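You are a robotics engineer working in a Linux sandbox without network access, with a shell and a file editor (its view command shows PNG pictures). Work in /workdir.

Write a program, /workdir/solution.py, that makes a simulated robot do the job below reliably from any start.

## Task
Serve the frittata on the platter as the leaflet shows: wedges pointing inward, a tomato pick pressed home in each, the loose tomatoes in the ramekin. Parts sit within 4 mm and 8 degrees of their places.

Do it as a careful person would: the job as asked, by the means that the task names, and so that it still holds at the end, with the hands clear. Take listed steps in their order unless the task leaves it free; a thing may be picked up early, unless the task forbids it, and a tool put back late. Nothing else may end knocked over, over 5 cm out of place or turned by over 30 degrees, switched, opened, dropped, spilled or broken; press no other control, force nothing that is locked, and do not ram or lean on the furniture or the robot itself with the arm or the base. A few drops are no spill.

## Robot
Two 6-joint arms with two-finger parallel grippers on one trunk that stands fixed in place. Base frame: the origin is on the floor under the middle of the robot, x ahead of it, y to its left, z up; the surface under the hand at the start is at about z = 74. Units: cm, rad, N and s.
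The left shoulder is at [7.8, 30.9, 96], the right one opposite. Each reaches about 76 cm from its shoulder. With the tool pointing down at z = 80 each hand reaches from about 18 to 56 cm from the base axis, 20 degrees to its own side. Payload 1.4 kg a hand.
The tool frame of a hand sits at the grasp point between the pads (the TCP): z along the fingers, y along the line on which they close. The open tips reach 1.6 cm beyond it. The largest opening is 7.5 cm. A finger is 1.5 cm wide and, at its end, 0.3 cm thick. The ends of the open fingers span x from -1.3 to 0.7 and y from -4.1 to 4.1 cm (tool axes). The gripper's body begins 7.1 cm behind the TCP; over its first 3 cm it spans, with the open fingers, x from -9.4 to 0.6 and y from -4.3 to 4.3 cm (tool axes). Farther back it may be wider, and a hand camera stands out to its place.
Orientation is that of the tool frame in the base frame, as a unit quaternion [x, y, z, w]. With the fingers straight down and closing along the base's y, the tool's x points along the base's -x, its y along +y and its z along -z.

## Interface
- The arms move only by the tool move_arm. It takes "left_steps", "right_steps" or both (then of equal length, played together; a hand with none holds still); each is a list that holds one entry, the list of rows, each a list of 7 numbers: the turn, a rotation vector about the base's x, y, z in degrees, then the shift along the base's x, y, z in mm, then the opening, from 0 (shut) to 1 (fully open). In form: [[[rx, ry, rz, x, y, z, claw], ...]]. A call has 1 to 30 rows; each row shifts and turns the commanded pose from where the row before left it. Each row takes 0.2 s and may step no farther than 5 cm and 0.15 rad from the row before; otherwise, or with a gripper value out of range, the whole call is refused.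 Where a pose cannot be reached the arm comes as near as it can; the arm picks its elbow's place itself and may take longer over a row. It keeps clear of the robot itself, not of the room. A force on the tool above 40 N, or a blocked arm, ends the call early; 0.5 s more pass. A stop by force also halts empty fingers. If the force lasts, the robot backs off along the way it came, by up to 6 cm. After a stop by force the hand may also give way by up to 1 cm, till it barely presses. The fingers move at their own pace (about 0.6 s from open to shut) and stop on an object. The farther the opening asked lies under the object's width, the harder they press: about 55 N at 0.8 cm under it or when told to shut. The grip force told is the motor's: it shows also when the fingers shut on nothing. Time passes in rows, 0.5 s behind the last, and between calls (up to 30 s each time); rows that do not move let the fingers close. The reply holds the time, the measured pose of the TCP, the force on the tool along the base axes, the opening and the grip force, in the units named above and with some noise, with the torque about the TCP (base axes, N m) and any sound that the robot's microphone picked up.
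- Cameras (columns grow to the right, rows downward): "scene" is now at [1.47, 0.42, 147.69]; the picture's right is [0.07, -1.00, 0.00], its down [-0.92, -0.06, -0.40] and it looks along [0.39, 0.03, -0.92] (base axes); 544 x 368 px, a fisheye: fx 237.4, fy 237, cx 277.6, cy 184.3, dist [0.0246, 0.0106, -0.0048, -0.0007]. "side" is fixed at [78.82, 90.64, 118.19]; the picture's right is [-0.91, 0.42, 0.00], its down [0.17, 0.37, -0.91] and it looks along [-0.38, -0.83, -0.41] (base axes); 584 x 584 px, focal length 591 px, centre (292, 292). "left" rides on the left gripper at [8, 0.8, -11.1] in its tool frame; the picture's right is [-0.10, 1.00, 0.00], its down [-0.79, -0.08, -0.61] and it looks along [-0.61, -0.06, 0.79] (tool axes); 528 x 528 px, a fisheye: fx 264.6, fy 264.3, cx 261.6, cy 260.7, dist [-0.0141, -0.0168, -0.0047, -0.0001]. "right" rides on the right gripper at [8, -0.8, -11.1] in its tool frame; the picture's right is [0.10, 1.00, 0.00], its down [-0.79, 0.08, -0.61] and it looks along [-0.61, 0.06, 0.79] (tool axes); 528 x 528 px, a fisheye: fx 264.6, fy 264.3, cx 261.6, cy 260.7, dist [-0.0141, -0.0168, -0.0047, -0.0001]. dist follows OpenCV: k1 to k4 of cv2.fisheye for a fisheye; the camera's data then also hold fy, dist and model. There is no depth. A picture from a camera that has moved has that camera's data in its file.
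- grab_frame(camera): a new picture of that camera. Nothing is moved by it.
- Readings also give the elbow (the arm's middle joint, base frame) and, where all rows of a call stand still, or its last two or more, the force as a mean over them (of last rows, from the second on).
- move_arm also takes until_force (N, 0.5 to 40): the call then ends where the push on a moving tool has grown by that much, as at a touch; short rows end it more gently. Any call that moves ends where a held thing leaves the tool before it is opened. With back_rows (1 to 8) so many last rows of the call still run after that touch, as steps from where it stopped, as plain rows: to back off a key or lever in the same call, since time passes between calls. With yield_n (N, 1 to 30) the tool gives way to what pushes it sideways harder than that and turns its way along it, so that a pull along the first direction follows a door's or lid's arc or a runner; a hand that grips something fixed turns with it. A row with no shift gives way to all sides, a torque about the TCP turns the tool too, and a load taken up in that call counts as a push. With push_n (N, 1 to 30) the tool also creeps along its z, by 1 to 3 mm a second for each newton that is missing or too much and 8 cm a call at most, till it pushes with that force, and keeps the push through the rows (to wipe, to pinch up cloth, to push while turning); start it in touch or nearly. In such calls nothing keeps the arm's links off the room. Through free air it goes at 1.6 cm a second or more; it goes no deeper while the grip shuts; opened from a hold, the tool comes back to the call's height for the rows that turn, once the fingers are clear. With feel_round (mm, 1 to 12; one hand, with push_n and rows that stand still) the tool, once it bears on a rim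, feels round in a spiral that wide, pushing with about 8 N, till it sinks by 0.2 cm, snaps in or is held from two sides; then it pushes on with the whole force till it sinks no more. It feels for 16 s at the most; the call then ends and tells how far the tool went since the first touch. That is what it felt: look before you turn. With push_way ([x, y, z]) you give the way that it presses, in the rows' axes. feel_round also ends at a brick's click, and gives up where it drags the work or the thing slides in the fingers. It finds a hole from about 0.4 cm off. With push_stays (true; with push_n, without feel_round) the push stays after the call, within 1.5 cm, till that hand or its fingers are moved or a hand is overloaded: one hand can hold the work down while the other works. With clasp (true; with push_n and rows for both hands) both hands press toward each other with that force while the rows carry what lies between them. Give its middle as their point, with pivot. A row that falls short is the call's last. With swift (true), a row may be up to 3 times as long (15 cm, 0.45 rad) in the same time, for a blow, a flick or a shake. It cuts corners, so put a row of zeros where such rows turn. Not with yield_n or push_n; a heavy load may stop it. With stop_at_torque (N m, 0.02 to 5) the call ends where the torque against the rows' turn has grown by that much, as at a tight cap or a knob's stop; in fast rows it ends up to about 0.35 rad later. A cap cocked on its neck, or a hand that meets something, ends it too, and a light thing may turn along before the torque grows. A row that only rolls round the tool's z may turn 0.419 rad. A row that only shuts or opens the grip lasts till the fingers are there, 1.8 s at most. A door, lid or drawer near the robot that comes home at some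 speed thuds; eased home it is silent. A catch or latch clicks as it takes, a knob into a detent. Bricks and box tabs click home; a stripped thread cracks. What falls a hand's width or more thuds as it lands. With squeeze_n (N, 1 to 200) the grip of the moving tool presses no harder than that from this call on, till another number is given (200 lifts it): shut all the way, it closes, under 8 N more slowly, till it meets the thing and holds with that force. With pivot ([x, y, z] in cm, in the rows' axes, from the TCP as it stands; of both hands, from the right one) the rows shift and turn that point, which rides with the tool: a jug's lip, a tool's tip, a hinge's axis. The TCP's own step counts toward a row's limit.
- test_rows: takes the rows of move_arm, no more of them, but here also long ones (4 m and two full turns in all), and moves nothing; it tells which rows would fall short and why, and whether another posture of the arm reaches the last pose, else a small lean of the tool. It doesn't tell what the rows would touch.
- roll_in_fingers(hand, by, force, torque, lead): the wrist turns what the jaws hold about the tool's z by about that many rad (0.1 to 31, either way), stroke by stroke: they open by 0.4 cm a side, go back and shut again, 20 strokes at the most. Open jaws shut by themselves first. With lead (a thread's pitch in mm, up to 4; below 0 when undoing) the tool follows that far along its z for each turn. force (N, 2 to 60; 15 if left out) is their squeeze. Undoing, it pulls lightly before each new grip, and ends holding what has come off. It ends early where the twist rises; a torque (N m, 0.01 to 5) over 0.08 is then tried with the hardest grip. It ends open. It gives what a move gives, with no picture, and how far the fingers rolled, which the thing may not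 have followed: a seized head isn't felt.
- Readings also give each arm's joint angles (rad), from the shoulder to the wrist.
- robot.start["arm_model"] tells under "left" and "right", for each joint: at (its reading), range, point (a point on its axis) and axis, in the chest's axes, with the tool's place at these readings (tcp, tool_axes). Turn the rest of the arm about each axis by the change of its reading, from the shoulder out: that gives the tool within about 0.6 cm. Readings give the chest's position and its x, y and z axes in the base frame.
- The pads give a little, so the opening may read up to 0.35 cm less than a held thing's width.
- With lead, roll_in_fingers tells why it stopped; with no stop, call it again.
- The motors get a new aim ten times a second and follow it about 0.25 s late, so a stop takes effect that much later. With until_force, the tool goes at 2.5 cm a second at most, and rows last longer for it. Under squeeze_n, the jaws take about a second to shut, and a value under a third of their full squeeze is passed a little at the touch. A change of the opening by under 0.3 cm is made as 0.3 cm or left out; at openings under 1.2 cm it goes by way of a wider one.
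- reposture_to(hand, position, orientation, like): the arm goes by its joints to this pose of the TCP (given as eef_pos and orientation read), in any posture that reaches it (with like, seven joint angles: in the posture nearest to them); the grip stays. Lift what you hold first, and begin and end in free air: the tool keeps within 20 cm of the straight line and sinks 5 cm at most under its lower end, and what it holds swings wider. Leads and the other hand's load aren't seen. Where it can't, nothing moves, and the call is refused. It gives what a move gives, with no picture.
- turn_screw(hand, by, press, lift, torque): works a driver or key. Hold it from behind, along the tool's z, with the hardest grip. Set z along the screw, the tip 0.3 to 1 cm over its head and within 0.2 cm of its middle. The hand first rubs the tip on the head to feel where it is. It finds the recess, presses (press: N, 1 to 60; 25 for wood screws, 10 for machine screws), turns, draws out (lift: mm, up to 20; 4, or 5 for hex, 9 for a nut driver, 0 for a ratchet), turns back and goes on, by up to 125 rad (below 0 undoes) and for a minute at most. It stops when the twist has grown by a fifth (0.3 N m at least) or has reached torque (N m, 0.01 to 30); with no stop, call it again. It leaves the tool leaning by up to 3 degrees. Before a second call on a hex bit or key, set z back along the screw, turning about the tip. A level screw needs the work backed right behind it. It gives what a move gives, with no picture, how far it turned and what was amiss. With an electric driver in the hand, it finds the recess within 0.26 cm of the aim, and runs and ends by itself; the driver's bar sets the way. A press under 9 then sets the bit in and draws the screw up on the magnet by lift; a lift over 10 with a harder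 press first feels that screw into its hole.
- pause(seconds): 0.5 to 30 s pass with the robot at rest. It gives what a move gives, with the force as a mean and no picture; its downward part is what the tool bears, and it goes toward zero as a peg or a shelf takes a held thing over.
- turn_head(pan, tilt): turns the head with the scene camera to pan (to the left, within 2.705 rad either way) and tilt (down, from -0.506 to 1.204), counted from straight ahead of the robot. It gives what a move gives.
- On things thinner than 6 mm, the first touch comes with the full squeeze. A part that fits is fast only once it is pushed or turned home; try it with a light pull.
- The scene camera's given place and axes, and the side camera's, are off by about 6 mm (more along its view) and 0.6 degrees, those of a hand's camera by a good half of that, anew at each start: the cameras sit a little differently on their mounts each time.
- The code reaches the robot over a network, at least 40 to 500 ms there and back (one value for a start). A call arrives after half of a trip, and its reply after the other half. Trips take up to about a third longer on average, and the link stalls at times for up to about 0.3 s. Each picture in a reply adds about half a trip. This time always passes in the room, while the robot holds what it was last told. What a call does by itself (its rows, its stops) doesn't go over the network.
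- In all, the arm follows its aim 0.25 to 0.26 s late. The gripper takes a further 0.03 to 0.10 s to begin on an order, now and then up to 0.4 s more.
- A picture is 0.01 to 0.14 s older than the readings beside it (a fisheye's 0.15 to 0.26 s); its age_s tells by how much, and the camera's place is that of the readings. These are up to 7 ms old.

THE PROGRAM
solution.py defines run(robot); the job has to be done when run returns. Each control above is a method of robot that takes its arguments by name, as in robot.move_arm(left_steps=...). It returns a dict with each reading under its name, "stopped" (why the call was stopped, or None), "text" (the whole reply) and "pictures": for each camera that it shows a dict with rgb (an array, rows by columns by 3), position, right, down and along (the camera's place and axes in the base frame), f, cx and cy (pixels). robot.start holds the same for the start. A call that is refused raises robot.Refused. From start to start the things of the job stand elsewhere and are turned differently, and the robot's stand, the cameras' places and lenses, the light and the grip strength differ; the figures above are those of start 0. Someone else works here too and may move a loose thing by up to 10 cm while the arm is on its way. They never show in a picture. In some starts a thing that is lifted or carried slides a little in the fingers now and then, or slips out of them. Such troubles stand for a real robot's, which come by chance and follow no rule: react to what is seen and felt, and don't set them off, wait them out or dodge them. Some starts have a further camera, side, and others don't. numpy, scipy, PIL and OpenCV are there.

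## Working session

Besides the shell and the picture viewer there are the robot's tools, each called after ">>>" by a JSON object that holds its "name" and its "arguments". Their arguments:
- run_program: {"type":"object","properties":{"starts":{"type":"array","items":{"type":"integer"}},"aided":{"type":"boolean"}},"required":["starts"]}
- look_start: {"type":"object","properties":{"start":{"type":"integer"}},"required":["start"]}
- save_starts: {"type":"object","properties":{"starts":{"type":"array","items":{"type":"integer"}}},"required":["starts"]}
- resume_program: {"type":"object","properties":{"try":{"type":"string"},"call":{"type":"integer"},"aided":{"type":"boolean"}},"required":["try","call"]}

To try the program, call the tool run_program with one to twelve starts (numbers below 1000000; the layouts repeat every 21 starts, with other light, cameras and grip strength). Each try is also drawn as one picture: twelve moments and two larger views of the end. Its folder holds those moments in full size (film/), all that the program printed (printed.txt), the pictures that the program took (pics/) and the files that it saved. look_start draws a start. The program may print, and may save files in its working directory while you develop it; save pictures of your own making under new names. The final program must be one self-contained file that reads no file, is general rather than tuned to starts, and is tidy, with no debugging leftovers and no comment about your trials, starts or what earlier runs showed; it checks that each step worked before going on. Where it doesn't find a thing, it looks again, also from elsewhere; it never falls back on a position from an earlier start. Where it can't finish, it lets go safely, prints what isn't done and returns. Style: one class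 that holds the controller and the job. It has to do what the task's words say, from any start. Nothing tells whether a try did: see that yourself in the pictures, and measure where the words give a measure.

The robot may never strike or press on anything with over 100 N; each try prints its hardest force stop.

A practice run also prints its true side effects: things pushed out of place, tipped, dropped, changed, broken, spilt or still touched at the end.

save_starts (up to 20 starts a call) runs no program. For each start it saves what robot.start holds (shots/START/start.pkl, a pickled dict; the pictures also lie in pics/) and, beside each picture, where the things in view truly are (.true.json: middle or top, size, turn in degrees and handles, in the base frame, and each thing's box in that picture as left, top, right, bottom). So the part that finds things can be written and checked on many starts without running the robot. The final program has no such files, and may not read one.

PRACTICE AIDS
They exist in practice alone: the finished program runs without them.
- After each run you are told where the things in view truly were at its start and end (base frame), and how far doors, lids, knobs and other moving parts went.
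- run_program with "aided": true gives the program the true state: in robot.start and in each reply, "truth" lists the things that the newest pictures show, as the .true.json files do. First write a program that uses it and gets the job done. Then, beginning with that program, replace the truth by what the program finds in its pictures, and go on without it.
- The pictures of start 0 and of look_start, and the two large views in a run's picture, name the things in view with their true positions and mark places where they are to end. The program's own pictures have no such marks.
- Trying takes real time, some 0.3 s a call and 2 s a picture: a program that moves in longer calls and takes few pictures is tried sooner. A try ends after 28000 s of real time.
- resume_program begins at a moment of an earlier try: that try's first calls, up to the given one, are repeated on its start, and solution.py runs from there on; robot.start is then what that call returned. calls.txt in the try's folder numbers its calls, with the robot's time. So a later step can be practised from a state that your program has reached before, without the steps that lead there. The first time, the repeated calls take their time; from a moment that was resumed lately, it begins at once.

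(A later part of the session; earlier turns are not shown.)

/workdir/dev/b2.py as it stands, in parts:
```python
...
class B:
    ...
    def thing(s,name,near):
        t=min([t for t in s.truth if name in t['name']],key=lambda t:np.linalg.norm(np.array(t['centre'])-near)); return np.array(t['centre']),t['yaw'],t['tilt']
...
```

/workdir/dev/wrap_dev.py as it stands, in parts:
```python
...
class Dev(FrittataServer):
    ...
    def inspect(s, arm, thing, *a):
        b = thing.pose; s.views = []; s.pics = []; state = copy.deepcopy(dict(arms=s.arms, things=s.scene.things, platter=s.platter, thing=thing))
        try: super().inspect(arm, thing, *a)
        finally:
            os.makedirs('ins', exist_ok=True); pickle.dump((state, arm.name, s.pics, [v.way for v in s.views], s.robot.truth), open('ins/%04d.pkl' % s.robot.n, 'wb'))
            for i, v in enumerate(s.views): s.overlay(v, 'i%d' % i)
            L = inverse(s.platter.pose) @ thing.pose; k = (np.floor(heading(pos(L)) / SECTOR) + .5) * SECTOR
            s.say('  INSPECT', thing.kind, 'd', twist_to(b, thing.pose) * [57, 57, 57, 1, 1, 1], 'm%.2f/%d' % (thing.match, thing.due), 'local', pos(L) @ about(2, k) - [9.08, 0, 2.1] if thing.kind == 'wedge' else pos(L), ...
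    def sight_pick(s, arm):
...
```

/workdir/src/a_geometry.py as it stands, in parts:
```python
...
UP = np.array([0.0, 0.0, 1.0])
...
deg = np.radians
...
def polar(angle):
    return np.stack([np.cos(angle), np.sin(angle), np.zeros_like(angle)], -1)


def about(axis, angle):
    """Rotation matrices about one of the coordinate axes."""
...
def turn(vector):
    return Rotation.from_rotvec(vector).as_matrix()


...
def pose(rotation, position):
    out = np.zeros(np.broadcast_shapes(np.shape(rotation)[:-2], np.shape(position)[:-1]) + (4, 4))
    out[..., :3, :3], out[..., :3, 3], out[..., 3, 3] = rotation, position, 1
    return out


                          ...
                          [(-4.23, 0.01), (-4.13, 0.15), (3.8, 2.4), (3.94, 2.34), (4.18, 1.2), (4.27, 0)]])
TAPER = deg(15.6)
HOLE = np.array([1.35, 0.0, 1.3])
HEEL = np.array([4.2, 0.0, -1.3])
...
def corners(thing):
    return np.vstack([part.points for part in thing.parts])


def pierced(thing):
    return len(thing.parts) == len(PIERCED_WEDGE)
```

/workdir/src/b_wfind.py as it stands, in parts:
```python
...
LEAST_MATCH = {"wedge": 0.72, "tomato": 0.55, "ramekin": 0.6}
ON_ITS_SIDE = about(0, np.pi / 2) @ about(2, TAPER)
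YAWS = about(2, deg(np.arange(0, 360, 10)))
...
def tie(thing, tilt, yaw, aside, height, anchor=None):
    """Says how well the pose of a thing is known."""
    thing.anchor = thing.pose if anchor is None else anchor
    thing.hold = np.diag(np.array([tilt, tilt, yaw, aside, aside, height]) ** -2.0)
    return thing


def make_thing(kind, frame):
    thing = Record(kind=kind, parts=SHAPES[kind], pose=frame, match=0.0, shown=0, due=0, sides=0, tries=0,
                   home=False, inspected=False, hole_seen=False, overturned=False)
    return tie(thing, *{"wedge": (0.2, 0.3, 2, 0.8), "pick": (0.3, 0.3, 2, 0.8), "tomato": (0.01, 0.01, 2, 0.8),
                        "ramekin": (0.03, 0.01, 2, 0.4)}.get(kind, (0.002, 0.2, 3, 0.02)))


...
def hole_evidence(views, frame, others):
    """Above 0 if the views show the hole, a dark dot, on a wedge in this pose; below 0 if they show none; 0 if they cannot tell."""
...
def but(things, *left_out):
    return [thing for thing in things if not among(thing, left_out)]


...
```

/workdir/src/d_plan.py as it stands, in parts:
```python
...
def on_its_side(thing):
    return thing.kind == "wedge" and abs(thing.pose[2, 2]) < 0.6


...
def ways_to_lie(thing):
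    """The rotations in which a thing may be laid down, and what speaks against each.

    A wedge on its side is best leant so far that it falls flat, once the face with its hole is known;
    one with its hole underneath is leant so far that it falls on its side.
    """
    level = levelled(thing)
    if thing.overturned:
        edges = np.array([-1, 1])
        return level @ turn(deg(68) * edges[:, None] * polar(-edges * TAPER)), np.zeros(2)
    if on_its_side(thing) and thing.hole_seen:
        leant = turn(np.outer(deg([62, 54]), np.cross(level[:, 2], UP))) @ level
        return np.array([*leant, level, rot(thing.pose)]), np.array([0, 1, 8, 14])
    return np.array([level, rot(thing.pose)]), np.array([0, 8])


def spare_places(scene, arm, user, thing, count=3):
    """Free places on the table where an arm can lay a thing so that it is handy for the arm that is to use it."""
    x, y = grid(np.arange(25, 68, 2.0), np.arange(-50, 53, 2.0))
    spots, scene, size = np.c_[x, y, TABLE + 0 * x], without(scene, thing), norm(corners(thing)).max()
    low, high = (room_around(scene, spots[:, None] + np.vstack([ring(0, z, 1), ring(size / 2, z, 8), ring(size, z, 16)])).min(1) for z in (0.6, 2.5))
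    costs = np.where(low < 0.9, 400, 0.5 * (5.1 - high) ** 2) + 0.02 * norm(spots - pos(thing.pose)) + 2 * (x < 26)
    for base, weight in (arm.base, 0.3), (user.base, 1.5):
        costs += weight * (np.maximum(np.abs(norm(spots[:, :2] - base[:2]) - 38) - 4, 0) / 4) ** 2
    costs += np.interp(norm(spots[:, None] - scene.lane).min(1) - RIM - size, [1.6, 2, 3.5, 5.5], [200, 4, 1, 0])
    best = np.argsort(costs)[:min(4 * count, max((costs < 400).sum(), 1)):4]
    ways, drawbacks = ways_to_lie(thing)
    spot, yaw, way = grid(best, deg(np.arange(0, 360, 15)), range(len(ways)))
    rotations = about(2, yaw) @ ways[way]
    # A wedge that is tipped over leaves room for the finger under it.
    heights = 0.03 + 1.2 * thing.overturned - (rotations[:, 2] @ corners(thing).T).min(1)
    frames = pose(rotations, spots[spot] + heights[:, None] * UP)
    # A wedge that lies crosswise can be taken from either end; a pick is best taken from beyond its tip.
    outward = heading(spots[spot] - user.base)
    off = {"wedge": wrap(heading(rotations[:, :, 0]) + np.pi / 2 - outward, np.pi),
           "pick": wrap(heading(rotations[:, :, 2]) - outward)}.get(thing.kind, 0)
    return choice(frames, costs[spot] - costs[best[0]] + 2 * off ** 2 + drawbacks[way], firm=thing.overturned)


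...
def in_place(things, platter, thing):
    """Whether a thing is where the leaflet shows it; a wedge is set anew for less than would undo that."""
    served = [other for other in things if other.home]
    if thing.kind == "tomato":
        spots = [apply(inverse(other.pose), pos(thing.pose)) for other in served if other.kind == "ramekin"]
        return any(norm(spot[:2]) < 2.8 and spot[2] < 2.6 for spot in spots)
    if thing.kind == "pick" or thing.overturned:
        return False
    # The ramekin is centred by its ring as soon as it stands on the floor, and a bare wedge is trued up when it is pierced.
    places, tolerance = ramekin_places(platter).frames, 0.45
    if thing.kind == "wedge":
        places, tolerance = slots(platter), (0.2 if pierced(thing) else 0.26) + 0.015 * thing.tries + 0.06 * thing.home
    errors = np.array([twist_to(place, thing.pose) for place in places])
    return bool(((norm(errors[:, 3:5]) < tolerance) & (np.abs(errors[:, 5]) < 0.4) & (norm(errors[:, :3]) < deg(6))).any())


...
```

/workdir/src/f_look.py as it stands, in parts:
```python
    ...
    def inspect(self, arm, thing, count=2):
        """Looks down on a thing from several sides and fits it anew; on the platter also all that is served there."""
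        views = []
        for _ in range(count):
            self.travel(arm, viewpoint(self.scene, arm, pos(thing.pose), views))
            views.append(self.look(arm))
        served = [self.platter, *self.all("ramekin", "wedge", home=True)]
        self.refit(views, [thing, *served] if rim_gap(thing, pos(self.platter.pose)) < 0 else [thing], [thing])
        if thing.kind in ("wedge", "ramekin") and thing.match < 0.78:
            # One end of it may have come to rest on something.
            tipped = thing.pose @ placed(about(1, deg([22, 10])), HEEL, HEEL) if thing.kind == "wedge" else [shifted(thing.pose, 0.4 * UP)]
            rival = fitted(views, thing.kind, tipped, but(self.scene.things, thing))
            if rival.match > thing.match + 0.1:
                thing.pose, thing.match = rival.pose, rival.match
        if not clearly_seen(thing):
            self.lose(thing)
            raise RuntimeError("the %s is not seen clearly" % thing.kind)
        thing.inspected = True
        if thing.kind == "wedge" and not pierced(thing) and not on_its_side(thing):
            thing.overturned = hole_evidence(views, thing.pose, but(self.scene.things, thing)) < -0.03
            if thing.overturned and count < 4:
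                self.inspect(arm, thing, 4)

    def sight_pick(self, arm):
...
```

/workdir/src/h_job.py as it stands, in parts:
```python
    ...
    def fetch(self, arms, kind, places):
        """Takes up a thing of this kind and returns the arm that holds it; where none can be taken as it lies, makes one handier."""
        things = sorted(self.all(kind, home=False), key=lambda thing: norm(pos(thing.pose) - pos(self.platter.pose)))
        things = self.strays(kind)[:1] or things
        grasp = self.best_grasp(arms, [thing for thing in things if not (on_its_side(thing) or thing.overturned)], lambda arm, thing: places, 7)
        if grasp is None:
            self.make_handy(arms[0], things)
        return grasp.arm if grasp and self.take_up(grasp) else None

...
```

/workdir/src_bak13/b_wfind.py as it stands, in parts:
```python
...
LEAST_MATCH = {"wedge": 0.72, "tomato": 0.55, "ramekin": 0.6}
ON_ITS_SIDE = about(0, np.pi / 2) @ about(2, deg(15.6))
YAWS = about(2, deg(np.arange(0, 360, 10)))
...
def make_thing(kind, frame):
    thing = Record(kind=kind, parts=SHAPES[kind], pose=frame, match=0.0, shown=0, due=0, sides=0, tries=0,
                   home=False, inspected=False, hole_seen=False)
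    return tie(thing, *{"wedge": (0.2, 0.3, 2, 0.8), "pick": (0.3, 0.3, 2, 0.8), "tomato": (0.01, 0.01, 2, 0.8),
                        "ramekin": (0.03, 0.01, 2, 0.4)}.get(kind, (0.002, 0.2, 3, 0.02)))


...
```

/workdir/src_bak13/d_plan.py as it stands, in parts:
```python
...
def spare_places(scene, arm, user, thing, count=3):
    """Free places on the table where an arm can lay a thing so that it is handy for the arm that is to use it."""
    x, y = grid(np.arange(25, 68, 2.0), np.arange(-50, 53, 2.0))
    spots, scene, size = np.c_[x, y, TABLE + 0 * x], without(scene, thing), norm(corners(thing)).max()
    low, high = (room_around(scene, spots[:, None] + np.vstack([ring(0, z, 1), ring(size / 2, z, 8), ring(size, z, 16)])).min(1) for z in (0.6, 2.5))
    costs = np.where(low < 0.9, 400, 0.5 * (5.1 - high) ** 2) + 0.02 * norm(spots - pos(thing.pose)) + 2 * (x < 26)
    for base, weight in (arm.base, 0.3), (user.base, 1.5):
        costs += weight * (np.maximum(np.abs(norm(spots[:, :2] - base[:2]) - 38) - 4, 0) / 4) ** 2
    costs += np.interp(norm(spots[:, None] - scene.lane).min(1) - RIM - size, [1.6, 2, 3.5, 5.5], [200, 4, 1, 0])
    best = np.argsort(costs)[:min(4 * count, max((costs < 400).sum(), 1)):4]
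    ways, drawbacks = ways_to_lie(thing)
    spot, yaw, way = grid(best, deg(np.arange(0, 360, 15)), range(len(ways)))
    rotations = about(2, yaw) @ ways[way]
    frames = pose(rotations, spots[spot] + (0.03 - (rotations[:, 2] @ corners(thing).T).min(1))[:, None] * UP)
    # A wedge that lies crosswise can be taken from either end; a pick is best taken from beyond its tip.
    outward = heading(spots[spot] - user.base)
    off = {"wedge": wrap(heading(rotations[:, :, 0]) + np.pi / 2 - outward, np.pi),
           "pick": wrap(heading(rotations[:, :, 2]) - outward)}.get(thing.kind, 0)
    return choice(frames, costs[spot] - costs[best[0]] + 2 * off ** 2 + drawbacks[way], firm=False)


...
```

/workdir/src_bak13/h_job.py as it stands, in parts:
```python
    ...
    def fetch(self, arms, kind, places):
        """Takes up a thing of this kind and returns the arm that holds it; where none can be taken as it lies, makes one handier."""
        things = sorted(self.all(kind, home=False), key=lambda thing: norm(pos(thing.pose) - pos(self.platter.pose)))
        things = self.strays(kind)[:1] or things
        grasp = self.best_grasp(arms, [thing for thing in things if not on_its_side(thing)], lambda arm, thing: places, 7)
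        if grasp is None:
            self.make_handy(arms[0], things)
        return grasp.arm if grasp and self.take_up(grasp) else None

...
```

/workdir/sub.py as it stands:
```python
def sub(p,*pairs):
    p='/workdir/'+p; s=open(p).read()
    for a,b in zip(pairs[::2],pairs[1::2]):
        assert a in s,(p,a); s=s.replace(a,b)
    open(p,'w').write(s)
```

View /workdir/v/a.png

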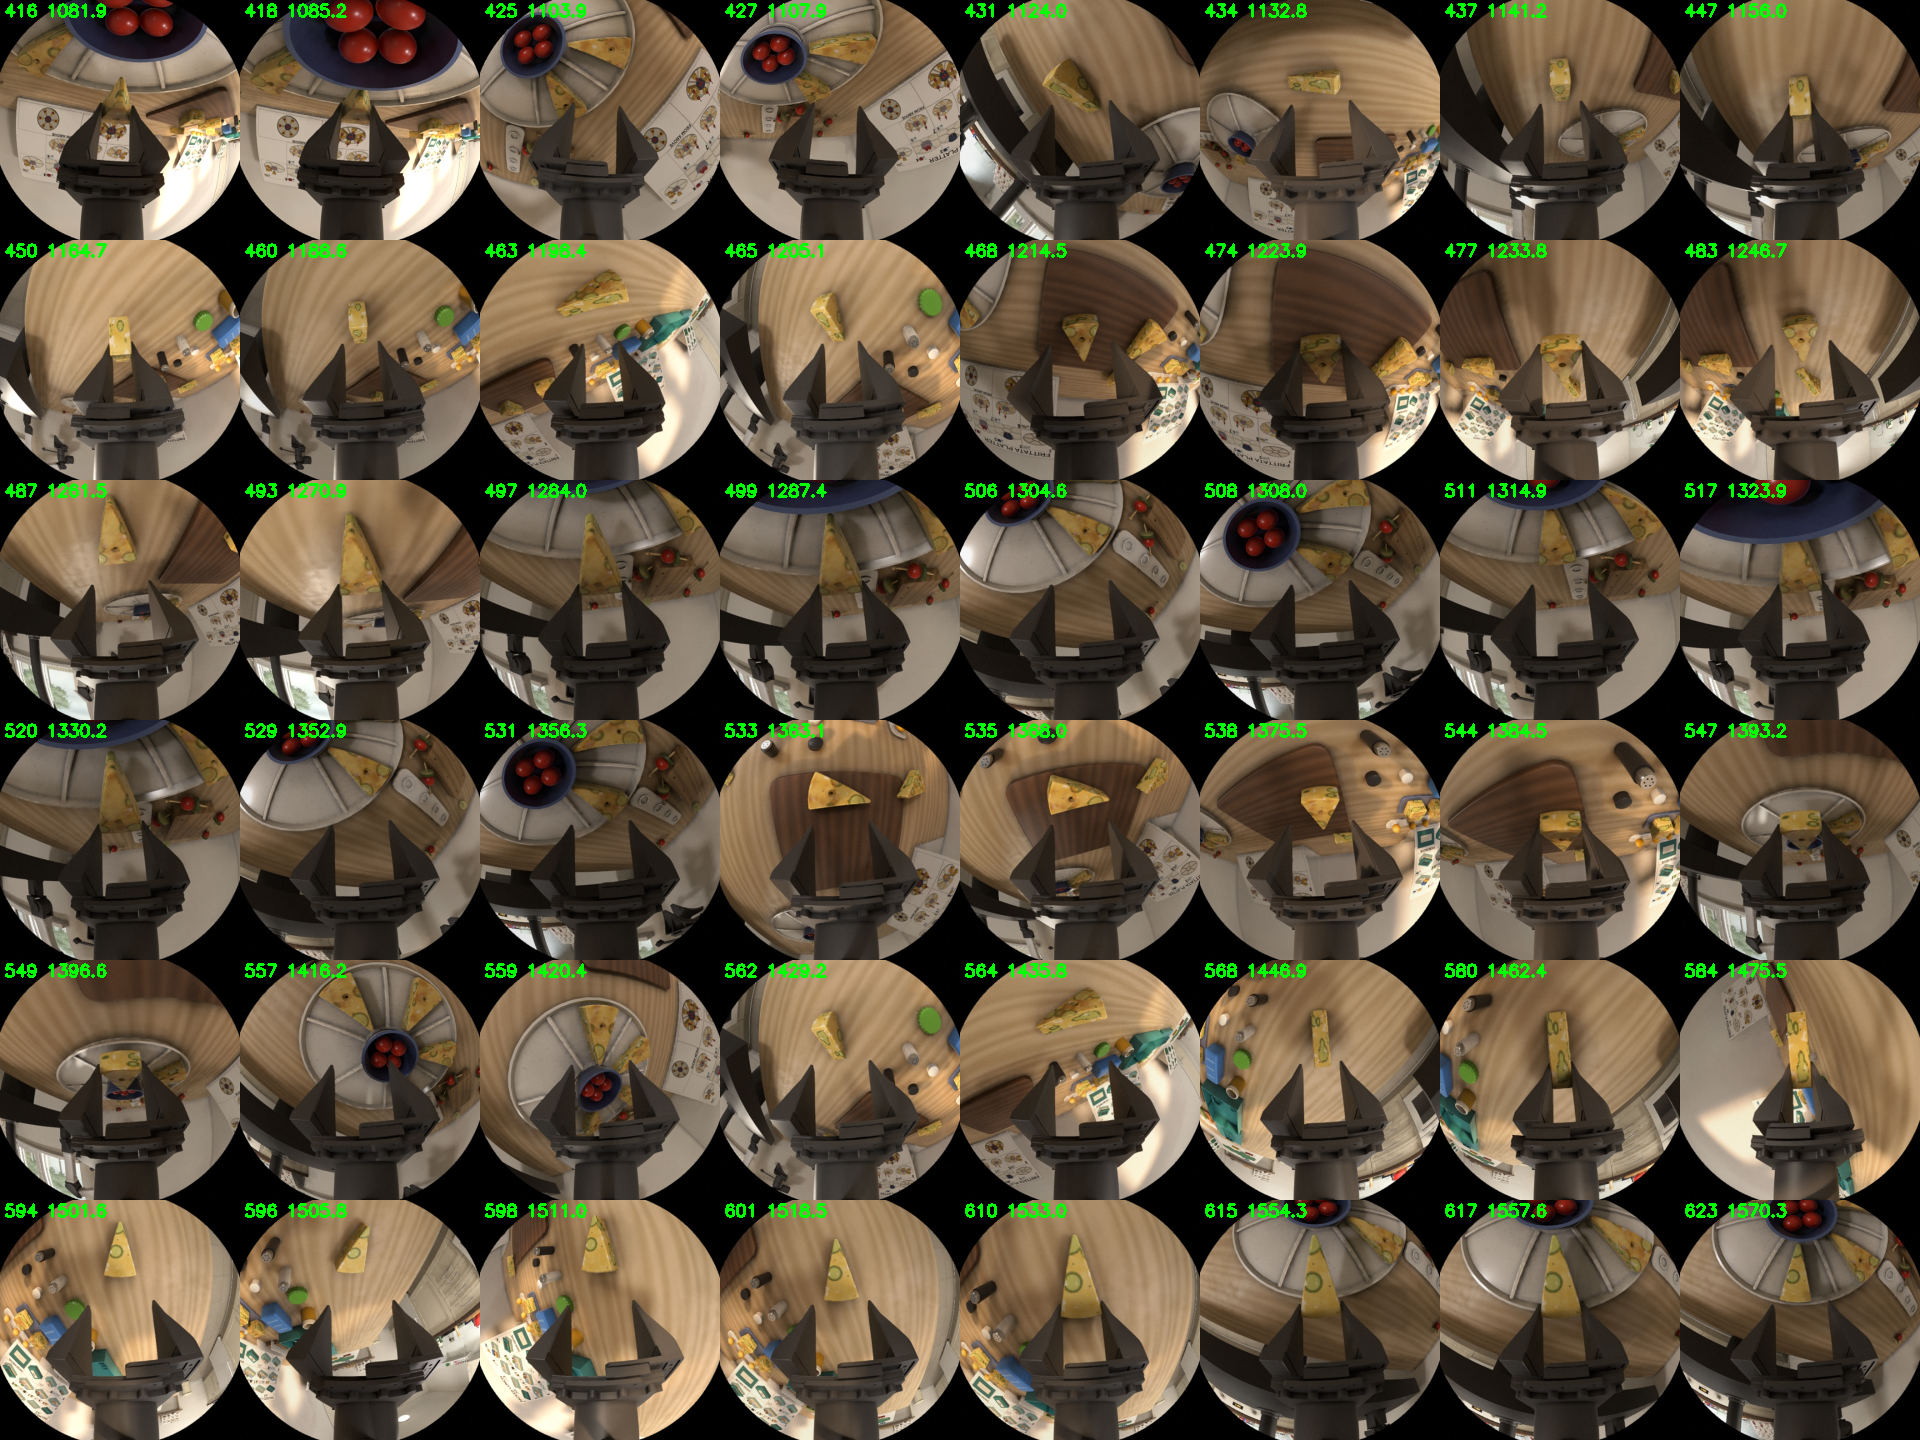

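```bash
cd /workdir; rm -rf src_flip; cp -r src src_flip; cat > /tmp/e5.py <<'EOF'
from sub import sub
sub('src/b_wfind.py',', hole_seen=False, overturned=False)',', hole_seen=False)')
sub('src/h_job.py','if not (on_its_side(thing) or thing.overturned)]','if not on_its_side(thing)]')
sub('src/f_look.py','''        if thing.kind == "wedge" and not pierced(thing) and not on_its_side(thing):
            thing.overturned = hole_evidence(views, thing.pose, but(self.scene.things, thing)) < -0.03
            if thing.overturned and count < 4:
                self.inspect(arm, thing, 4)
''','')
sub('src/d_plan.py','''"pick" or thing.overturned:''','"pick":',
''' is known;
    one with its hole underneath is leant so far that it falls on its side.
''',''' is known.
''','''    if thing.overturned:
        edges = np.array([-1, 1])
        return level @ turn(deg(68) * edges[:, None] * polar(-edges * TAPER)), np.zeros(2)
''','',
'''    # A wedge that is tipped over leaves room for the finger under it.
    heights = 0.03 + 1.2 * thing.overturned - (rotations[:, 2] @ corners(thing).T).min(1)
    frames = pose(rotations, spots[spot] + heights[:, None] * UP)
''','''    frames = pose(rotations, spots[spot] + (0.03 - (rotations[:, 2] @ corners(thing).T).min(1))[:, None] * UP)
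''','firm=thing.overturned','firm=False')
sub('src/b_wfind.py','about(2, TAPER)','about(2, deg(15.6))')
sub('src/a_geometry.py','''TAPER = deg(15.6)
''','')
sub('dev/wrap_dev.py'," 'OVERTURNED' * bool(thing.overturned),","")
EOF
PYTHONPATH=. python /tmp/e5.py; grep -n overturned src/*; diff -r src_bak13 src; echo '{"steps":70,"fails":8}' > dev/cfg.json; ./mk.sh dev
```

```text
diff -r src_bak13/a_geometry.py src/a_geometry.py
358a359
> FINGER_ENDS = HAND[HAND[:, 2] > 0]
diff -r src_bak13/b_wfind.py src/b_wfind.py
203,206c203,207
< def hole_depth(views, frame, others):
<     """How much darker than its surroundings the spot of the hole is on a wedge in this pose; 0 if no view shows it."""
<     spots = HOLE + np.vstack([[0, 0, 0], ring(0.13, 0, 6)])[:, None] + np.vstack([[0, 0, 0], ring(0.55, 0, 8)])
<     total, weights = 0, 0.02
---
> def hole_evidence(views, frame, others):
>     """Above 0 if the views show the hole, a dark dot, on a wedge in this pose; below 0 if they show none; 0 if they cannot tell."""
>     offsets = np.stack(grid(*[np.arange(-0.56, 0.57, 0.08)] * 2, [-0.2]), -1)
>     spots = HOLE + offsets[norm(offsets) < 0.6, None] + np.vstack([[0, 0, 0], ring(0.55, 0, 8)])
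>     total, weights = 0, 0.1
210,211c211,213
<         weight = seen.all() * max(unit(away) @ frame[:3, 2] - 0.25, 0) * (20 / norm(away)) ** 2
<         total, weights = total + weight * (np.percentile(light[:, 1:], 25, axis=1) - light[:, 0]).max(), weights + weight
---
>         darkness = (np.percentile(light[:, 1:], 25, axis=1) - light[:, 0]).max()
>         weight = seen.all() * max(unit(away) @ frame[:3, 2] - 0.35, 0) * (20 / norm(away)) ** 2
>         total, weights = total + weight * (darkness - 0.5), weights + weight
diff -r src_bak13/d_plan.py src/d_plan.py
41c41
<     room = room_around(scene, hand_points(tools, gaps, HAND[HAND[:, 2] > 0])).min(-1)
---
>     room = room_around(scene, hand_points(tools, gaps, FINGER_ENDS)).min(-1)
146a147,149
>         if thing.kind != "wedge":
>             # The fingers are shut once above the grasp.
>             extra += crowding(room_around(scene, hand_points(backed(tools[k], HOVER), 0.0, FINGER_ENDS)).min(-1) + 0.4)
413c416,417
<     best, _ = cheapest(costs, lambda k: crowding(clearance(scene, arm, q[k], FULL_GAP, load_points(arm)) - 1.2))
---
>     between = np.stack(grid([0.0, -2], [-2, 0, 2], [1.5, -1]), -1)
>     best, _ = cheapest(costs, lambda k: crowding(clearance(scene, arm, q[k], FULL_GAP, between) - 1.2))
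diff -r src_bak13/e_motion.py src/e_motion.py
18c18,19
< GENTLY, SNUGLY, FIRMLY, NO_LIMIT = 3, 14, 21, 200
---
> GENTLY, LIGHTLY, FIRMLY, NO_LIMIT = 3, 4, 21, 200
> CARRYING_SQUEEZE = {"wedge": 14, "ramekin": FIRMLY}
41c42
<             arm.midlines = [0.0]
---
>             arm.midlines, arm.amends = [0.0], np.zeros((6, 3))
96c97,98
<             if arm.load and "(%s hand): the held thing left" % arm.name in self.reply["stopped"]:
---
>             slipped = "(%s hand): the held thing left" % arm.name in self.reply["stopped"]
>             if arm.load and slipped and (arm.squeeze < 0.5 or abs(arm.gap - arm.grip) > 0.35):
144,145c146,147
<     def close_on(self, arm, width):
<         """Closes the fingers by position until they press lightly; tells whether they did so near this width.
---
>     def close_on(self, arm, width, margin):
>         """Closes the fingers by position until they press lightly, or are nearer than this width by the margin.
147c149
<         A mere limit on the squeeze can be passed at the touch, by enough to dent food. The fingers go by whole
---
>         A mere limit on the squeeze can be passed at the touch, by enough to dent a tomato. The fingers go by whole
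151c153
<         margin, aim = 0.2 + 0.2 * width, width - 0.03
---
>         aim = width - 0.03
156c158
<                 return arm.squeeze > 1.1 and abs(arm.gap - width) < margin
---
>                 return
diff -r src_bak13/g_handle.py src/g_handle.py
13c13
<         arm.claw, thing.tries = 0.0, thing.tries + 1
---
>         arm.claw, thing.tries = grasp.gap / FULL_GAP, thing.tries + 1
15c15,18
<         self.fingers(arm, grasp.gap)
---
>         if thing.kind != "wedge":
>             # Shutting the fingers sets the mark from which close_on counts.
>             self.fingers(arm, 0)
>             self.fingers(arm, grasp.gap)
35c38
<         arm, squeeze = grasp.arm, {"wedge": SNUGLY, "ramekin": FIRMLY}.get(grasp.thing.kind)
---
>         arm, kind = grasp.arm, grasp.thing.kind
39c42,49
<         if norm(pos(true_pose(arm)) - pos(tool)) > 0.7 or not self.close_on(arm, grasp.width):
---
>         if norm(pos(true_pose(arm)) - pos(tool)) > 0.7:
>             return False
>         margin = 0.2 + 0.2 * grasp.width
>         if kind == "wedge":
>             self.fingers(arm, 0, LIGHTLY)
>         else:
>             self.close_on(arm, grasp.width, margin)
>         if arm.squeeze < 1.1 or abs(arm.gap - grasp.width) > margin:
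42c52
<         if squeeze:
---
>         if kind in CARRYING_SQUEEZE:
44c54
<             self.fingers(arm, 0, squeeze)
---
>             self.fingers(arm, 0, CARRYING_SQUEEZE[kind])
158c168,170
<         for _ in range(3 if tip_angle(arm.held) < MOST_TIP_ANGLE else 0):
---
>         if tip_angle(arm.held) > MOST_TIP_ANGLE or norm(pos(arm.held) - PAD) > 0.85:
>             raise RuntimeError("the pick cannot be turned as it is held")
>         for _ in range(3):
diff -r src_bak13/h_job.py src/h_job.py
51,52c51,52
<         depths = [hole_depth(views, face, but(self.scene.things, wedge)) for face in wedge.pose @ flips]
<         wedge.pose, wedge.hole_seen = wedge.pose @ flips[np.argmax(depths)], np.ptp(depths) > 0.15
---
>         evidence = [hole_evidence(views, face, but(self.scene.things, wedge)) for face in wedge.pose @ flips]
>         wedge.pose, wedge.hole_seen = wedge.pose @ flips[np.argmax(evidence)], np.ptp(evidence) > 0.2 and max(evidence) >= 0
99,102d98
< 
<         def places():
<             return choice(slots(self.platter)[[costs.argmin()]])
< 
105c101,102
<         arm = self.fetch(self.arms, "wedge", places())
---
>         k = [costs.argmin()]
>         arm = self.fetch(self.arms, "wedge", choice(slots(self.platter)[k]))
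107c104,108
<             self.set_down(arm, places, [self.platter])
---
>             wedge = arm.load
>             self.set_down(arm, lambda: choice(shifted(slots(self.platter)[k], arm.amends[k])), [self.platter])
>             # An arm tends to miss a slot by the same little way each time.
>             lack = (pos(slots(self.platter)[k]) - pos(wedge.pose)) * [1, 1, 0]
>             arm.amends[k] = np.clip(arm.amends[k] + 0.6 * lack, -0.3, 0.3) * (norm(lack) < 0.6)
154c155
<                 self.fingers(arm, arm.gap + 1.4)
---
>                 self.fingers(arm, max(arm.gap + 1.4, 3.6))
2506 solution.py
```

>>> {"name": "run_program", "arguments": {"starts": [22,33,20,32,100,31,35,47], "aided": true}}

```text
start 22: the program ran to its end; ended at 2697 s after 1044 calls; force stops 0; side effects: none; picture: runs/073_start22/film.png
truly, at the start (base frame, cm): serving platter middle [56.5, -4.0, 74.8], turned -90.0 degrees; salad ramekin middle [73.6, -38.0, 75.7], turned -157.0 degrees; salad tomato middle [56.6, -42.0, 75.2], turned -119.0 degrees; salad tomato middle [36.6, -30.7, 75.2], turned 75.0 degrees; salad tomato middle [51.3, -46.7, 75.2], turned 21.0 degrees; salad tomato middle [30.7, -1.0, 75.2], turned 15.0 degrees; frittata wedge middle [50.5, 33.6, 76.5], turned 8.0 degrees; frittata wedge middle [49.6, 25.6, 76.5], turned -11.0 degrees; frittata wedge middle [51.3, 16.4, 76.5], turned 179.0 degrees; frittata wedge middle [59.8, 39.7, 76.2], turned 131.0 degrees; frittata wedge middle [71.8, 33.3, 76.1], turned 3.0 degrees; frittata wedge middle [67.9, 21.1, 76.5], turned -93.0 degrees; tomato pick middle [22.9, -17.7, 75.2], turned 100.0 degrees; tomato pick middle [43.9, -37.7, 75.8], turned 100.0 degrees; tomato pick middle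 [27.3, -44.0, 75.2], turned -165.0 degrees; tomato pick middle [42.4, -21.3, 75.8], turned 165.0 degrees
truly, at the end (base frame, cm): serving platter middle [42.5, -0.9, 74.8], turned -89.0 degrees; salad ramekin middle [42.5, -0.8, 76.5], turned -57.0 degrees; salad tomato middle [44.6, -0.9, 76.4], turned -115.0 degrees; salad tomato middle [42.6, 0.9, 76.4], turned 140.0 degrees; salad tomato middle [42.6, -2.8, 76.4], turned 120.0 degrees; salad tomato middle [40.6, -1.0, 76.4], turned -46.0 degrees; frittata wedge middle [42.7, -9.9, 76.1], turned -88.0 degrees; frittata wedge middle [50.4, -5.3, 76.1], turned -29.0 degrees; frittata wedge middle [50.1, 3.9, 76.1], turned 31.0 degrees; frittata wedge middle [34.6, -5.5, 76.1], turned -148.0 degrees; frittata wedge middle [42.2, 8.0, 76.1], turned 92.0 degrees; frittata wedge middle [34.3, 3.5, 76.1], turned 149.0 degrees; tomato pick middle [33.1, 4.2, 79.1], turned -102.0 degrees; tomato pick middle [51.6, -6.0, 79.1], turned -103.0 degrees; tomato pick middle [33.4, -6.2, 79.1], turned -85.0 degrees; tomato pick middle [51.3, 4.7, 79.1], turned -60.0 degrees
the frittata is served
calls 1044 [1, 4, 6] 6 real 3574

start 33: the program ran to its end; ended at 2419 s after 941 calls; force stops 0; side effects: none; picture: runs/073_start33/film.png
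truly, at the start (base frame, cm): serving platter middle [56.5, -4.0, 74.8], turned -90.0 degrees; salad ramekin middle [70.9, -38.5, 75.7], turned -26.0 degrees; salad tomato middle [55.5, -49.1, 75.2], turned 81.0 degrees; salad tomato middle [48.6, -24.4, 75.2], turned 100.0 degrees; salad tomato middle [38.0, -23.0, 75.2], turned -82.0 degrees; salad tomato middle [30.3, -25.1, 75.2], turned -41.0 degrees; frittata wedge middle [51.9, 35.5, 76.5], turned -9.0 degrees; frittata wedge middle [72.8, 27.1, 75.7], turned -132.0 degrees; frittata wedge middle [34.5, 2.0, 75.3], turned -77.0 degrees; frittata wedge middle [41.4, 32.0, 75.3], turned 58.0 degrees; frittata wedge middle [63.9, 38.7, 76.1], turned -131.0 degrees; frittata wedge middle [67.5, 18.4, 76.7], turned -1.0 degrees; tomato pick middle [46.2, -40.6, 75.8], turned 38.0 degrees; tomato pick middle [47.4, -29.4, 75.2], turned -113.0 degrees; tomato pick middle [33.4, -8.6, 75.2], turned -147.0 degrees; tomato pick middle [31.5, -16.9, 75.2], turned 49.0 degrees
truly, at the end (base frame, cm): serving platter middle [42.3, -2.1, 74.8], turned -92.0 degrees; salad ramekin middle [42.4, -2.2, 76.5], turned -17.0 degrees; salad tomato middle [40.4, -2.1, 76.4], turned 155.0 degrees; salad tomato middle [42.3, -4.0, 76.4], turned -131.0 degrees; salad tomato middle [44.2, -2.3, 76.4], turned -96.0 degrees; salad tomato middle [42.4, -0.3, 76.4], turned -33.0 degrees; frittata wedge middle [49.9, -7.1, 76.1], turned -32.0 degrees; frittata wedge middle [34.6, 2.6, 76.1], turned 148.0 degrees; frittata wedge middle [50.4, 2.1, 76.1], turned 29.0 degrees; frittata wedge middle [42.0, -11.1, 76.1], turned -92.0 degrees; frittata wedge middle [34.2, -6.5, 76.1], turned -151.0 degrees; frittata wedge middle [42.5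, 7.0, 76.1], turned 87.0 degrees; tomato pick middle [51.6, 2.7, 79.1], turned -110.0 degrees; tomato pick middle [33.4, 3.3, 79.1], turned -88.0 degrees; tomato pick middle [51.1, -7.8, 79.1], turned -108.0 degrees; tomato pick middle [42.5, 8.4, 79.1], turned -92.0 degrees
trying again: the grip on the tomato failed
trying again: the wedge is not where it was
trying again: the wedge cannot be set down as it is held
the frittata is served
calls 941 [1, 4, 6] 6 real 3168

start 20: the program ran to its end; ended at 3205 s after 1373 calls; force stops 0; side effects: fp pick4 broken; picture: runs/073_start20/film.png
truly, at the start (base frame, cm): serving platter middle [61.5, 6.0, 74.8], turned -90.0 degrees; salad ramekin middle [76.8, -17.1, 75.7], turned -2.0 degrees; salad tomato middle [53.0, -38.5, 75.2], turned -142.0 degrees; salad tomato middle [37.9, -37.3, 75.2], turned -78.0 degrees; salad tomato middle [64.9, -34.4, 75.2], turned 156.0 degrees; salad tomato middle [50.4, -31.5, 75.8], turned -17.0 degrees; frittata wedge middle [54.8, 45.3, 76.5], turned -10.0 degrees; frittata wedge middle [44.9, 38.5, 76.0], turned 21.0 degrees; frittata wedge middle [44.0, 29.7, 76.1], turned -6.0 degrees; frittata wedge middle [66.7, 49.9, 75.7], turned -36.0 degrees; frittata wedge middle [66.6, 37.5, 76.5], turned 19.0 degrees; frittata wedge middle [56.3, 29.0, 76.5], turned -32.0 degrees; tomato pick middle [39.6, 0.1, 75.2], turned 63.0 degrees; tomato pick middle [41.3, 13.7, 75.2], turned -47.0 degrees; tomato pick middle [40.8, -28.4, 75.2], turned 80.0 degrees; tomato pick middle [59.0, -36.6, 75.2], turned -71.0 degrees
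truly, at the end (base frame, cm): serving platter middle [43.6, 5.2, 74.8], turned -90.0 degrees; salad ramekin middle [43.7, 5.2, 76.5], turned 60.0 degrees; salad tomato middle [43.5, 3.1, 76.4], turned 10.0 degrees; salad tomato middle [43.3, 7.3, 76.4], turned 31.0 degrees; salad tomato middle [41.7, 5.1, 76.4], turned 156.0 degrees; salad tomato middle [45.6, 5.2, 76.4], turned -4.0 degrees; frittata wedge middle [35.7, 0.8, 76.1], turned -150.0 degrees; frittata wedge middle [51.4, 9.7, 76.1], turned 30.0 degrees; frittata wedge middle [51.2, 0.6, 76.1], turned -31.0 degrees; frittata wedge middle [35.6, 9.7, 76.1], turned 150.0 degrees; frittata wedge middle [43.6, 14.3, 76.1], turned 90.0 degrees; frittata wedge middle [43.6, -3.9, 76.1], turned -90.0 degrees; tomato pick middle [52.4, -0.1, 79.1], turned 85.0 degrees; tomato pick middle [43.6, 15.7, 79.1], turned -87.0 degrees; tomato pick middle [52.6, 10.4, 79.1], turned -109.0 degrees; tomato pick middle [34.4, 10.4, 79.1], turned -71.0 degrees
trying again: the wedge cannot be set down as it is held
trying again: the pick missed the hole
trying again: the grip on the pick failed
trying again: the pick has shifted
the frittata is served
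calls 1373 [1, 4, 6] 6 real 4402

start 32: the program ran to its end; ended at 2985 s after 1077 calls; force stops 0; side effects: none; picture: runs/073_start32/film.png
truly, at the start (base frame, cm): serving platter middle [56.5, 6.0, 74.8], turned -90.0 degrees; salad ramekin middle [66.8, -22.4, 75.7], turned 82.0 degrees; salad tomato middle [67.4, -12.9, 75.2], turned 47.0 degrees; salad tomato middle [24.9, -5.7, 75.2], turned -22.0 degrees; salad tomato middle [38.7, -14.8, 75.2], turned -151.0 degrees; salad tomato middle [35.5, -23.4, 75.2], turned -96.0 degrees; frittata wedge middle [51.1, 49.6, 76.5], turned -94.0 degrees; frittata wedge middle [46.9, 34.3, 76.5], turned 0.0 degrees; frittata wedge middle [36.5, 8.5, 75.3], turned 105.0 degrees; frittata wedge middle [60.4, 38.9, 76.5], turned -115.0 degrees; frittata wedge middle [69.2, 45.0, 75.3], turned -91.0 degrees; frittata wedge middle [34.5, 21.7, 75.3], turned -40.0 degrees; tomato pick middle [43.6, -36.0, 75.2], turned -66.0 degrees; tomato pick middle [48.6, -18.9, 75.2], turned -9.0 degrees; tomato pick middle [65.5, -33.4, 75.2], turned -37.0 degrees; tomato pick middle [55.4, -30.2, 75.2], turned 176.0 degrees
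truly, at the end (base frame, cm): serving platter middle [42.2, 5.9, 74.8], turned -90.0 degrees; salad ramekin middle [42.2, 5.8, 76.5], turned 152.0 degrees; salad tomato middle [40.1, 5.7, 76.4], turned 45.0 degrees; salad tomato middle [42.1, 7.5, 76.4], turned -15.0 degrees; salad tomato middle [44.1, 5.8, 76.4], turned -177.0 degrees; salad tomato middle [42.0, 3.9, 76.4], turned -96.0 degrees; frittata wedge middle [50.0, 10.5, 76.1], turned 31.0 degrees; frittata wedge middle [50.1, 1.5, 76.1], turned -30.0 degrees; frittata wedge middle [34.2, 1.3, 76.1], turned -148.0 degrees; frittata wedge middle [42.1, 15.0, 76.1], turned 90.0 degrees; frittata wedge middle [34.2, 10.4, 76.1], turned 150.0 degrees; frittata wedge middle [42.1, -3.2, 76.1], turned -91.0 degrees; tomato pick middle [42.1, 16.4, 79.1], turned -67.0 degrees; tomato pick middle [33.0, 0.6, 79.1], turned -40.0 degrees; tomato pick middle [51.2, 11.3, 79.1], turned -123.0 degrees; tomato pick middle [42.1, -4.6, 79.1], turned -86.0 degrees
trying again: the hand is not on the rim
trying again: the grip on the pick failed
trying again: stopped in row 10 (left hand): the held thing left the tool; the commanded pose is now the measured one
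the frittata is served
calls 1077 [1, 4, 6] 6 real 3909

start 100: the program ran to its end; ended at 2244 s after 942 calls; force stops 0; side effects: none; picture: runs/073_start100/film.png
truly, at the start (base frame, cm): serving platter middle [56.5, -4.0, 74.8], turned -90.0 degrees; salad ramekin middle [67.7, -25.4, 75.7], turned -174.0 degrees; salad tomato middle [65.4, -33.3, 75.2], turned -99.0 degrees; salad tomato middle [73.8, -33.8, 75.2], turned 43.0 degrees; salad tomato middle [46.8, -28.2, 75.8], turned 82.0 degrees; salad tomato middle [33.9, -33.6, 75.2], turned 12.0 degrees; frittata wedge middle [54.3, 39.8, 75.4], turned -151.0 degrees; frittata wedge middle [38.3, 25.4, 75.3], turned 95.0 degrees; frittata wedge middle [33.8, 9.2, 75.3], turned -1.0 degrees; frittata wedge middle [68.2, 25.8, 76.5], turned -73.0 degrees; frittata wedge middle [62.1, 42.5, 75.3], turned -88.0 degrees; frittata wedge middle [63.0, 16.5, 76.5], turned -177.0 degrees; tomato pick middle [43.2, -46.2, 75.2], turned 79.0 degrees; tomato pick middle [25.7, -41.4, 75.2], turned 36.0 degrees; tomato pick middle [28.5, -12.2, 75.2], turned -48.0 degrees; tomato pick middle [53.5, -43.1, 75.2], turned 59.0 degrees
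truly, at the end (base frame, cm): serving platter middle [42.3, -3.7, 74.8], turned -90.0 degrees; salad ramekin middle [42.3, -3.6, 76.5], turned -159.0 degrees; salad tomato middle [42.2, -1.6, 76.4], turned -1.0 degrees; salad tomato middle [42.4, -5.6, 76.4], turned 117.0 degrees; salad tomato middle [44.5, -3.7, 76.4], turned 99.0 degrees; salad tomato middle [40.4, -3.6, 76.4], turned 58.0 degrees; frittata wedge middle [42.2, 5.4, 76.1], turned 91.0 degrees; frittata wedge middle [50.2, -8.1, 76.1], turned -30.0 degrees; frittata wedge middle [42.2, -12.8, 76.1], turned -89.0 degrees; frittata wedge middle [34.4, 0.9, 76.1], turned 150.0 degrees; frittata wedge middle [34.5, -8.3, 76.1], turned -150.0 degrees; frittata wedge middle [50.1, 0.9, 76.1], turned 31.0 degrees; tomato pick middle [42.3, -14.2, 79.1], turned -102.0 degrees; tomato pick middle [33.2, 1.6, 79.1], turned -75.0 degrees; tomato pick middle [33.3, -9.0, 79.1], turned -84.0 degrees; tomato pick middle [51.4, -8.8, 79.1], turned -96.0 degrees
trying again: the hand is not on the rim
the frittata is served
calls 942 [1, 4, 6] 6 real 2961

start 31: the program ran to its end; ended at 2617 s after 1035 calls; force stops 0; side effects: none; picture: runs/073_start31/film.png
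truly, at the start (base frame, cm): serving platter middle [56.5, 1.0, 74.8], turned -90.0 degrees; salad ramekin middle [80.8, -26.6, 75.7], turned 169.0 degrees; salad tomato middle [36.3, -20.1, 75.2], turned 81.0 degrees; salad tomato middle [22.0, -28.3, 75.2], turned -154.0 degrees; salad tomato middle [34.2, -28.8, 75.2], turned -122.0 degrees; salad tomato middle [66.4, -16.5, 75.2], turned -63.0 degrees; frittata wedge middle [53.8, 38.5, 76.5], turned 165.0 degrees; frittata wedge middle [34.8, 12.2, 75.3], turned 7.0 degrees; frittata wedge middle [33.6, -0.1, 75.3], turned 20.0 degrees; frittata wedge middle [38.5, 30.8, 75.3], turned 88.0 degrees; frittata wedge middle [68.4, 40.1, 76.3], turned 29.0 degrees; frittata wedge middle [56.4, 27.1, 76.5], turned -161.0 degrees; tomato pick middle [66.7, -36.4, 75.2], turned 99.0 degrees; tomato pick middle [52.5, -41.5, 75.2], turned -77.0 degrees; tomato pick middle [47.5, -21.6, 75.2], turned -47.0 degrees; tomato pick middle [64.4, -23.2, 75.2], turned 67.0 degrees
truly, at the end (base frame, cm): serving platter middle [41.7, 1.2, 74.8], turned -91.0 degrees; salad ramekin middle [41.7, 1.2, 76.5], turned -80.0 degrees; salad tomato middle [41.9, 2.9, 76.4], turned 134.0 degrees; salad tomato middle [41.8, -0.9, 76.4], turned -80.0 degrees; salad tomato middle [39.7, 1.2, 76.4], turned -30.0 degrees; salad tomato middle [43.5, 1.1, 76.4], turned -93.0 degrees; frittata wedge middle [33.8, -3.1, 76.1], turned -152.0 degrees; frittata wedge middle [49.7, 5.7, 76.1], turned 30.0 degrees; frittata wedge middle [41.6, -8.0, 76.1], turned -90.0 degrees; frittata wedge middle [49.5, -3.3, 76.1], turned -32.0 degrees; frittata wedge middle [34.1, 5.9, 76.1], turned 149.0 degrees; frittata wedge middle [41.9, 10.3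, 76.1], turned 90.0 degrees; tomato pick middle [41.9, 11.7, 79.1], turned -61.0 degrees; tomato pick middle [41.6, -9.4, 79.1], turned -102.0 degrees; tomato pick middle [32.9, 6.6, 79.1], turned -75.0 degrees; tomato pick middle [50.7, -4.1, 79.1], turned -87.0 degrees
trying again: the hand is not on the rim
trying again: the hand is not on the rim
the frittata is served
calls 1035 [1, 4, 6] 6 real 3439

start 35: the program ran to its end; ended at 2471 s after 915 calls; force stops 0; side effects: none; picture: runs/073_start35/film.png
truly, at the start (base frame, cm): serving platter middle [56.5, -4.0, 74.8], turned -90.0 degrees; salad ramekin middle [65.9, -27.2, 75.7], turned -92.0 degrees; salad tomato middle [58.6, -40.3, 75.2], turned 179.0 degrees; salad tomato middle [25.7, -38.7, 75.2], turned 178.0 degrees; salad tomato middle [27.9, -25.3, 75.2], turned -99.0 degrees; salad tomato middle [36.7, -18.5, 75.2], turned 8.0 degrees; frittata wedge middle [38.8, 37.8, 75.4], turned 21.0 degrees; frittata wedge middle [50.4, 37.0, 76.5], turned 105.0 degrees; frittata wedge middle [39.4, 19.0, 75.7], turned -73.0 degrees; frittata wedge middle [61.0, 43.3, 75.3], turned -97.0 degrees; frittata wedge middle [52.6, 26.0, 76.5], turned 27.0 degrees; frittata wedge middle [68.5, 14.2, 75.7], turned -149.0 degrees; tomato pick middle [43.6, -29.5, 75.8], turned 71.0 degrees; tomato pick middle [56.0, -46.6, 75.2], turned -156.0 degrees; tomato pick middle [40.0, -41.9, 75.2], turned -81.0 degrees; tomato pick middle [63.7, -36.4, 75.2], turned -172.0 degrees
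truly, at the end (base frame, cm): serving platter middle [42.4, -2.5, 74.8], turned -86.0 degrees; salad ramekin middle [42.5, -2.5, 76.5], turned -46.0 degrees; salad tomato middle [42.3, -0.7, 76.4], turned -23.0 degrees; salad tomato middle [40.8, -2.6, 76.4], turned -105.0 degrees; salad tomato middle [44.5, -2.4, 76.4], turned -35.0 degrees; salad tomato middle [42.7, -4.4, 76.4], turned 80.0 degrees; frittata wedge middle [41.6, 6.5, 76.1], turned 92.0 degrees; frittata wedge middle [49.9, 2.6, 76.1], turned 34.0 degrees; frittata wedge middle [50.5, -6.5, 76.1], turned -26.0 degrees; frittata wedge middle [34.9, -7.7, 76.1], turned -146.0 degrees; frittata wedge middle [42.9, -11.5, 76.1], turned -86.0 degrees; frittata wedge middle [34.2, 1.5, 76.1], turned 154.0 degrees; tomato pick middle [51.1, 3.4, 79.1], turned -100.0 degrees; tomato pick middle [43.0, -12.9, 79.1], turned -104.0 degrees; tomato pick middle [41.5, 7.9, 79.1], turned -88.0 degrees; tomato pick middle [33.0, 2.1, 79.1], turned -79.0 degrees
trying again: the hand is not on the rim
trying again: the grip on the wedge failed
trying again: a pose was out of reach
the frittata is served
calls 915 [1, 4, 6] 6 real 3380

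start 47: the program ran to its end; ended at 2118 s after 883 calls; force stops 0; side effects: none; picture: runs/073_start47/film.png
truly, at the start (base frame, cm): serving platter middle [56.5, 1.0, 74.8], turned -90.0 degrees; salad ramekin middle [77.3, -28.3, 75.7], turned -153.0 degrees; salad tomato middle [38.4, -24.9, 75.2], turned -147.0 degrees; salad tomato middle [56.9, -44.7, 75.2], turned 55.0 degrees; salad tomato middle [51.2, -44.2, 75.2], turned 123.0 degrees; salad tomato middle [58.3, -35.8, 75.2], turned -34.0 degrees; frittata wedge middle [47.2, 38.0, 76.5], turned 0.0 degrees; frittata wedge middle [36.1, 23.5, 75.3], turned 51.0 degrees; frittata wedge middle [47.2, 22.0, 76.5], turned 0.0 degrees; frittata wedge middle [60.4, 38.0, 76.5], turned 180.0 degrees; frittata wedge middle [64.0, 27.4, 76.5], turned -51.0 degrees; frittata wedge middle [61.8, 45.2, 75.3], turned -179.0 degrees; tomato pick middle [34.9, -16.7, 75.2], turned -117.0 degrees; tomato pick middle [27.6, -28.5, 75.2], turned 80.0 degrees; tomato pick middle [53.0, -14.1, 76.5], turned -85.0 degrees; tomato pick middle [35.7, 2.0, 75.2], turned 141.0 degrees
truly, at the end (base frame, cm): serving platter middle [42.2, 0.7, 74.8], turned -92.0 degrees; salad ramekin middle [42.2, 0.8, 76.5], turned -88.0 degrees; salad tomato middle [44.1, 0.7, 76.4], turned -176.0 degrees; salad tomato middle [42.2, -1.2, 76.4], turned -139.0 degrees; salad tomato middle [40.0, 1.2, 76.4], turned -149.0 degrees; salad tomato middle [42.3, 2.4, 76.4], turned 48.0 degrees; frittata wedge middle [41.6, -8.2, 76.1], turned -91.0 degrees; frittata wedge middle [50.0, 4.9, 76.1], turned 29.0 degrees; frittata wedge middle [49.8, -4.2, 76.1], turned -34.0 degrees; frittata wedge middle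 [42.4, 9.7, 76.1], turned 87.0 degrees; frittata wedge middle [34.0, -3.5, 76.1], turned -151.0 degrees; frittata wedge middle [34.3, 5.7, 76.1], turned 147.0 degrees; tomato pick middle [51.0, -5.0, 79.1], turned -105.0 degrees; tomato pick middle [51.2, 5.6, 79.1], turned -102.0 degrees; tomato pick middle [32.8, -4.2, 79.1], turned -172.0 degrees; tomato pick middle [33.1, 6.4, 79.1], turned -75.0 degrees
trying again: the hand is not on the rim
trying again: the wedge is not where it was
the frittata is served
calls 883 [1, 4, 6] 6 real 2936
```

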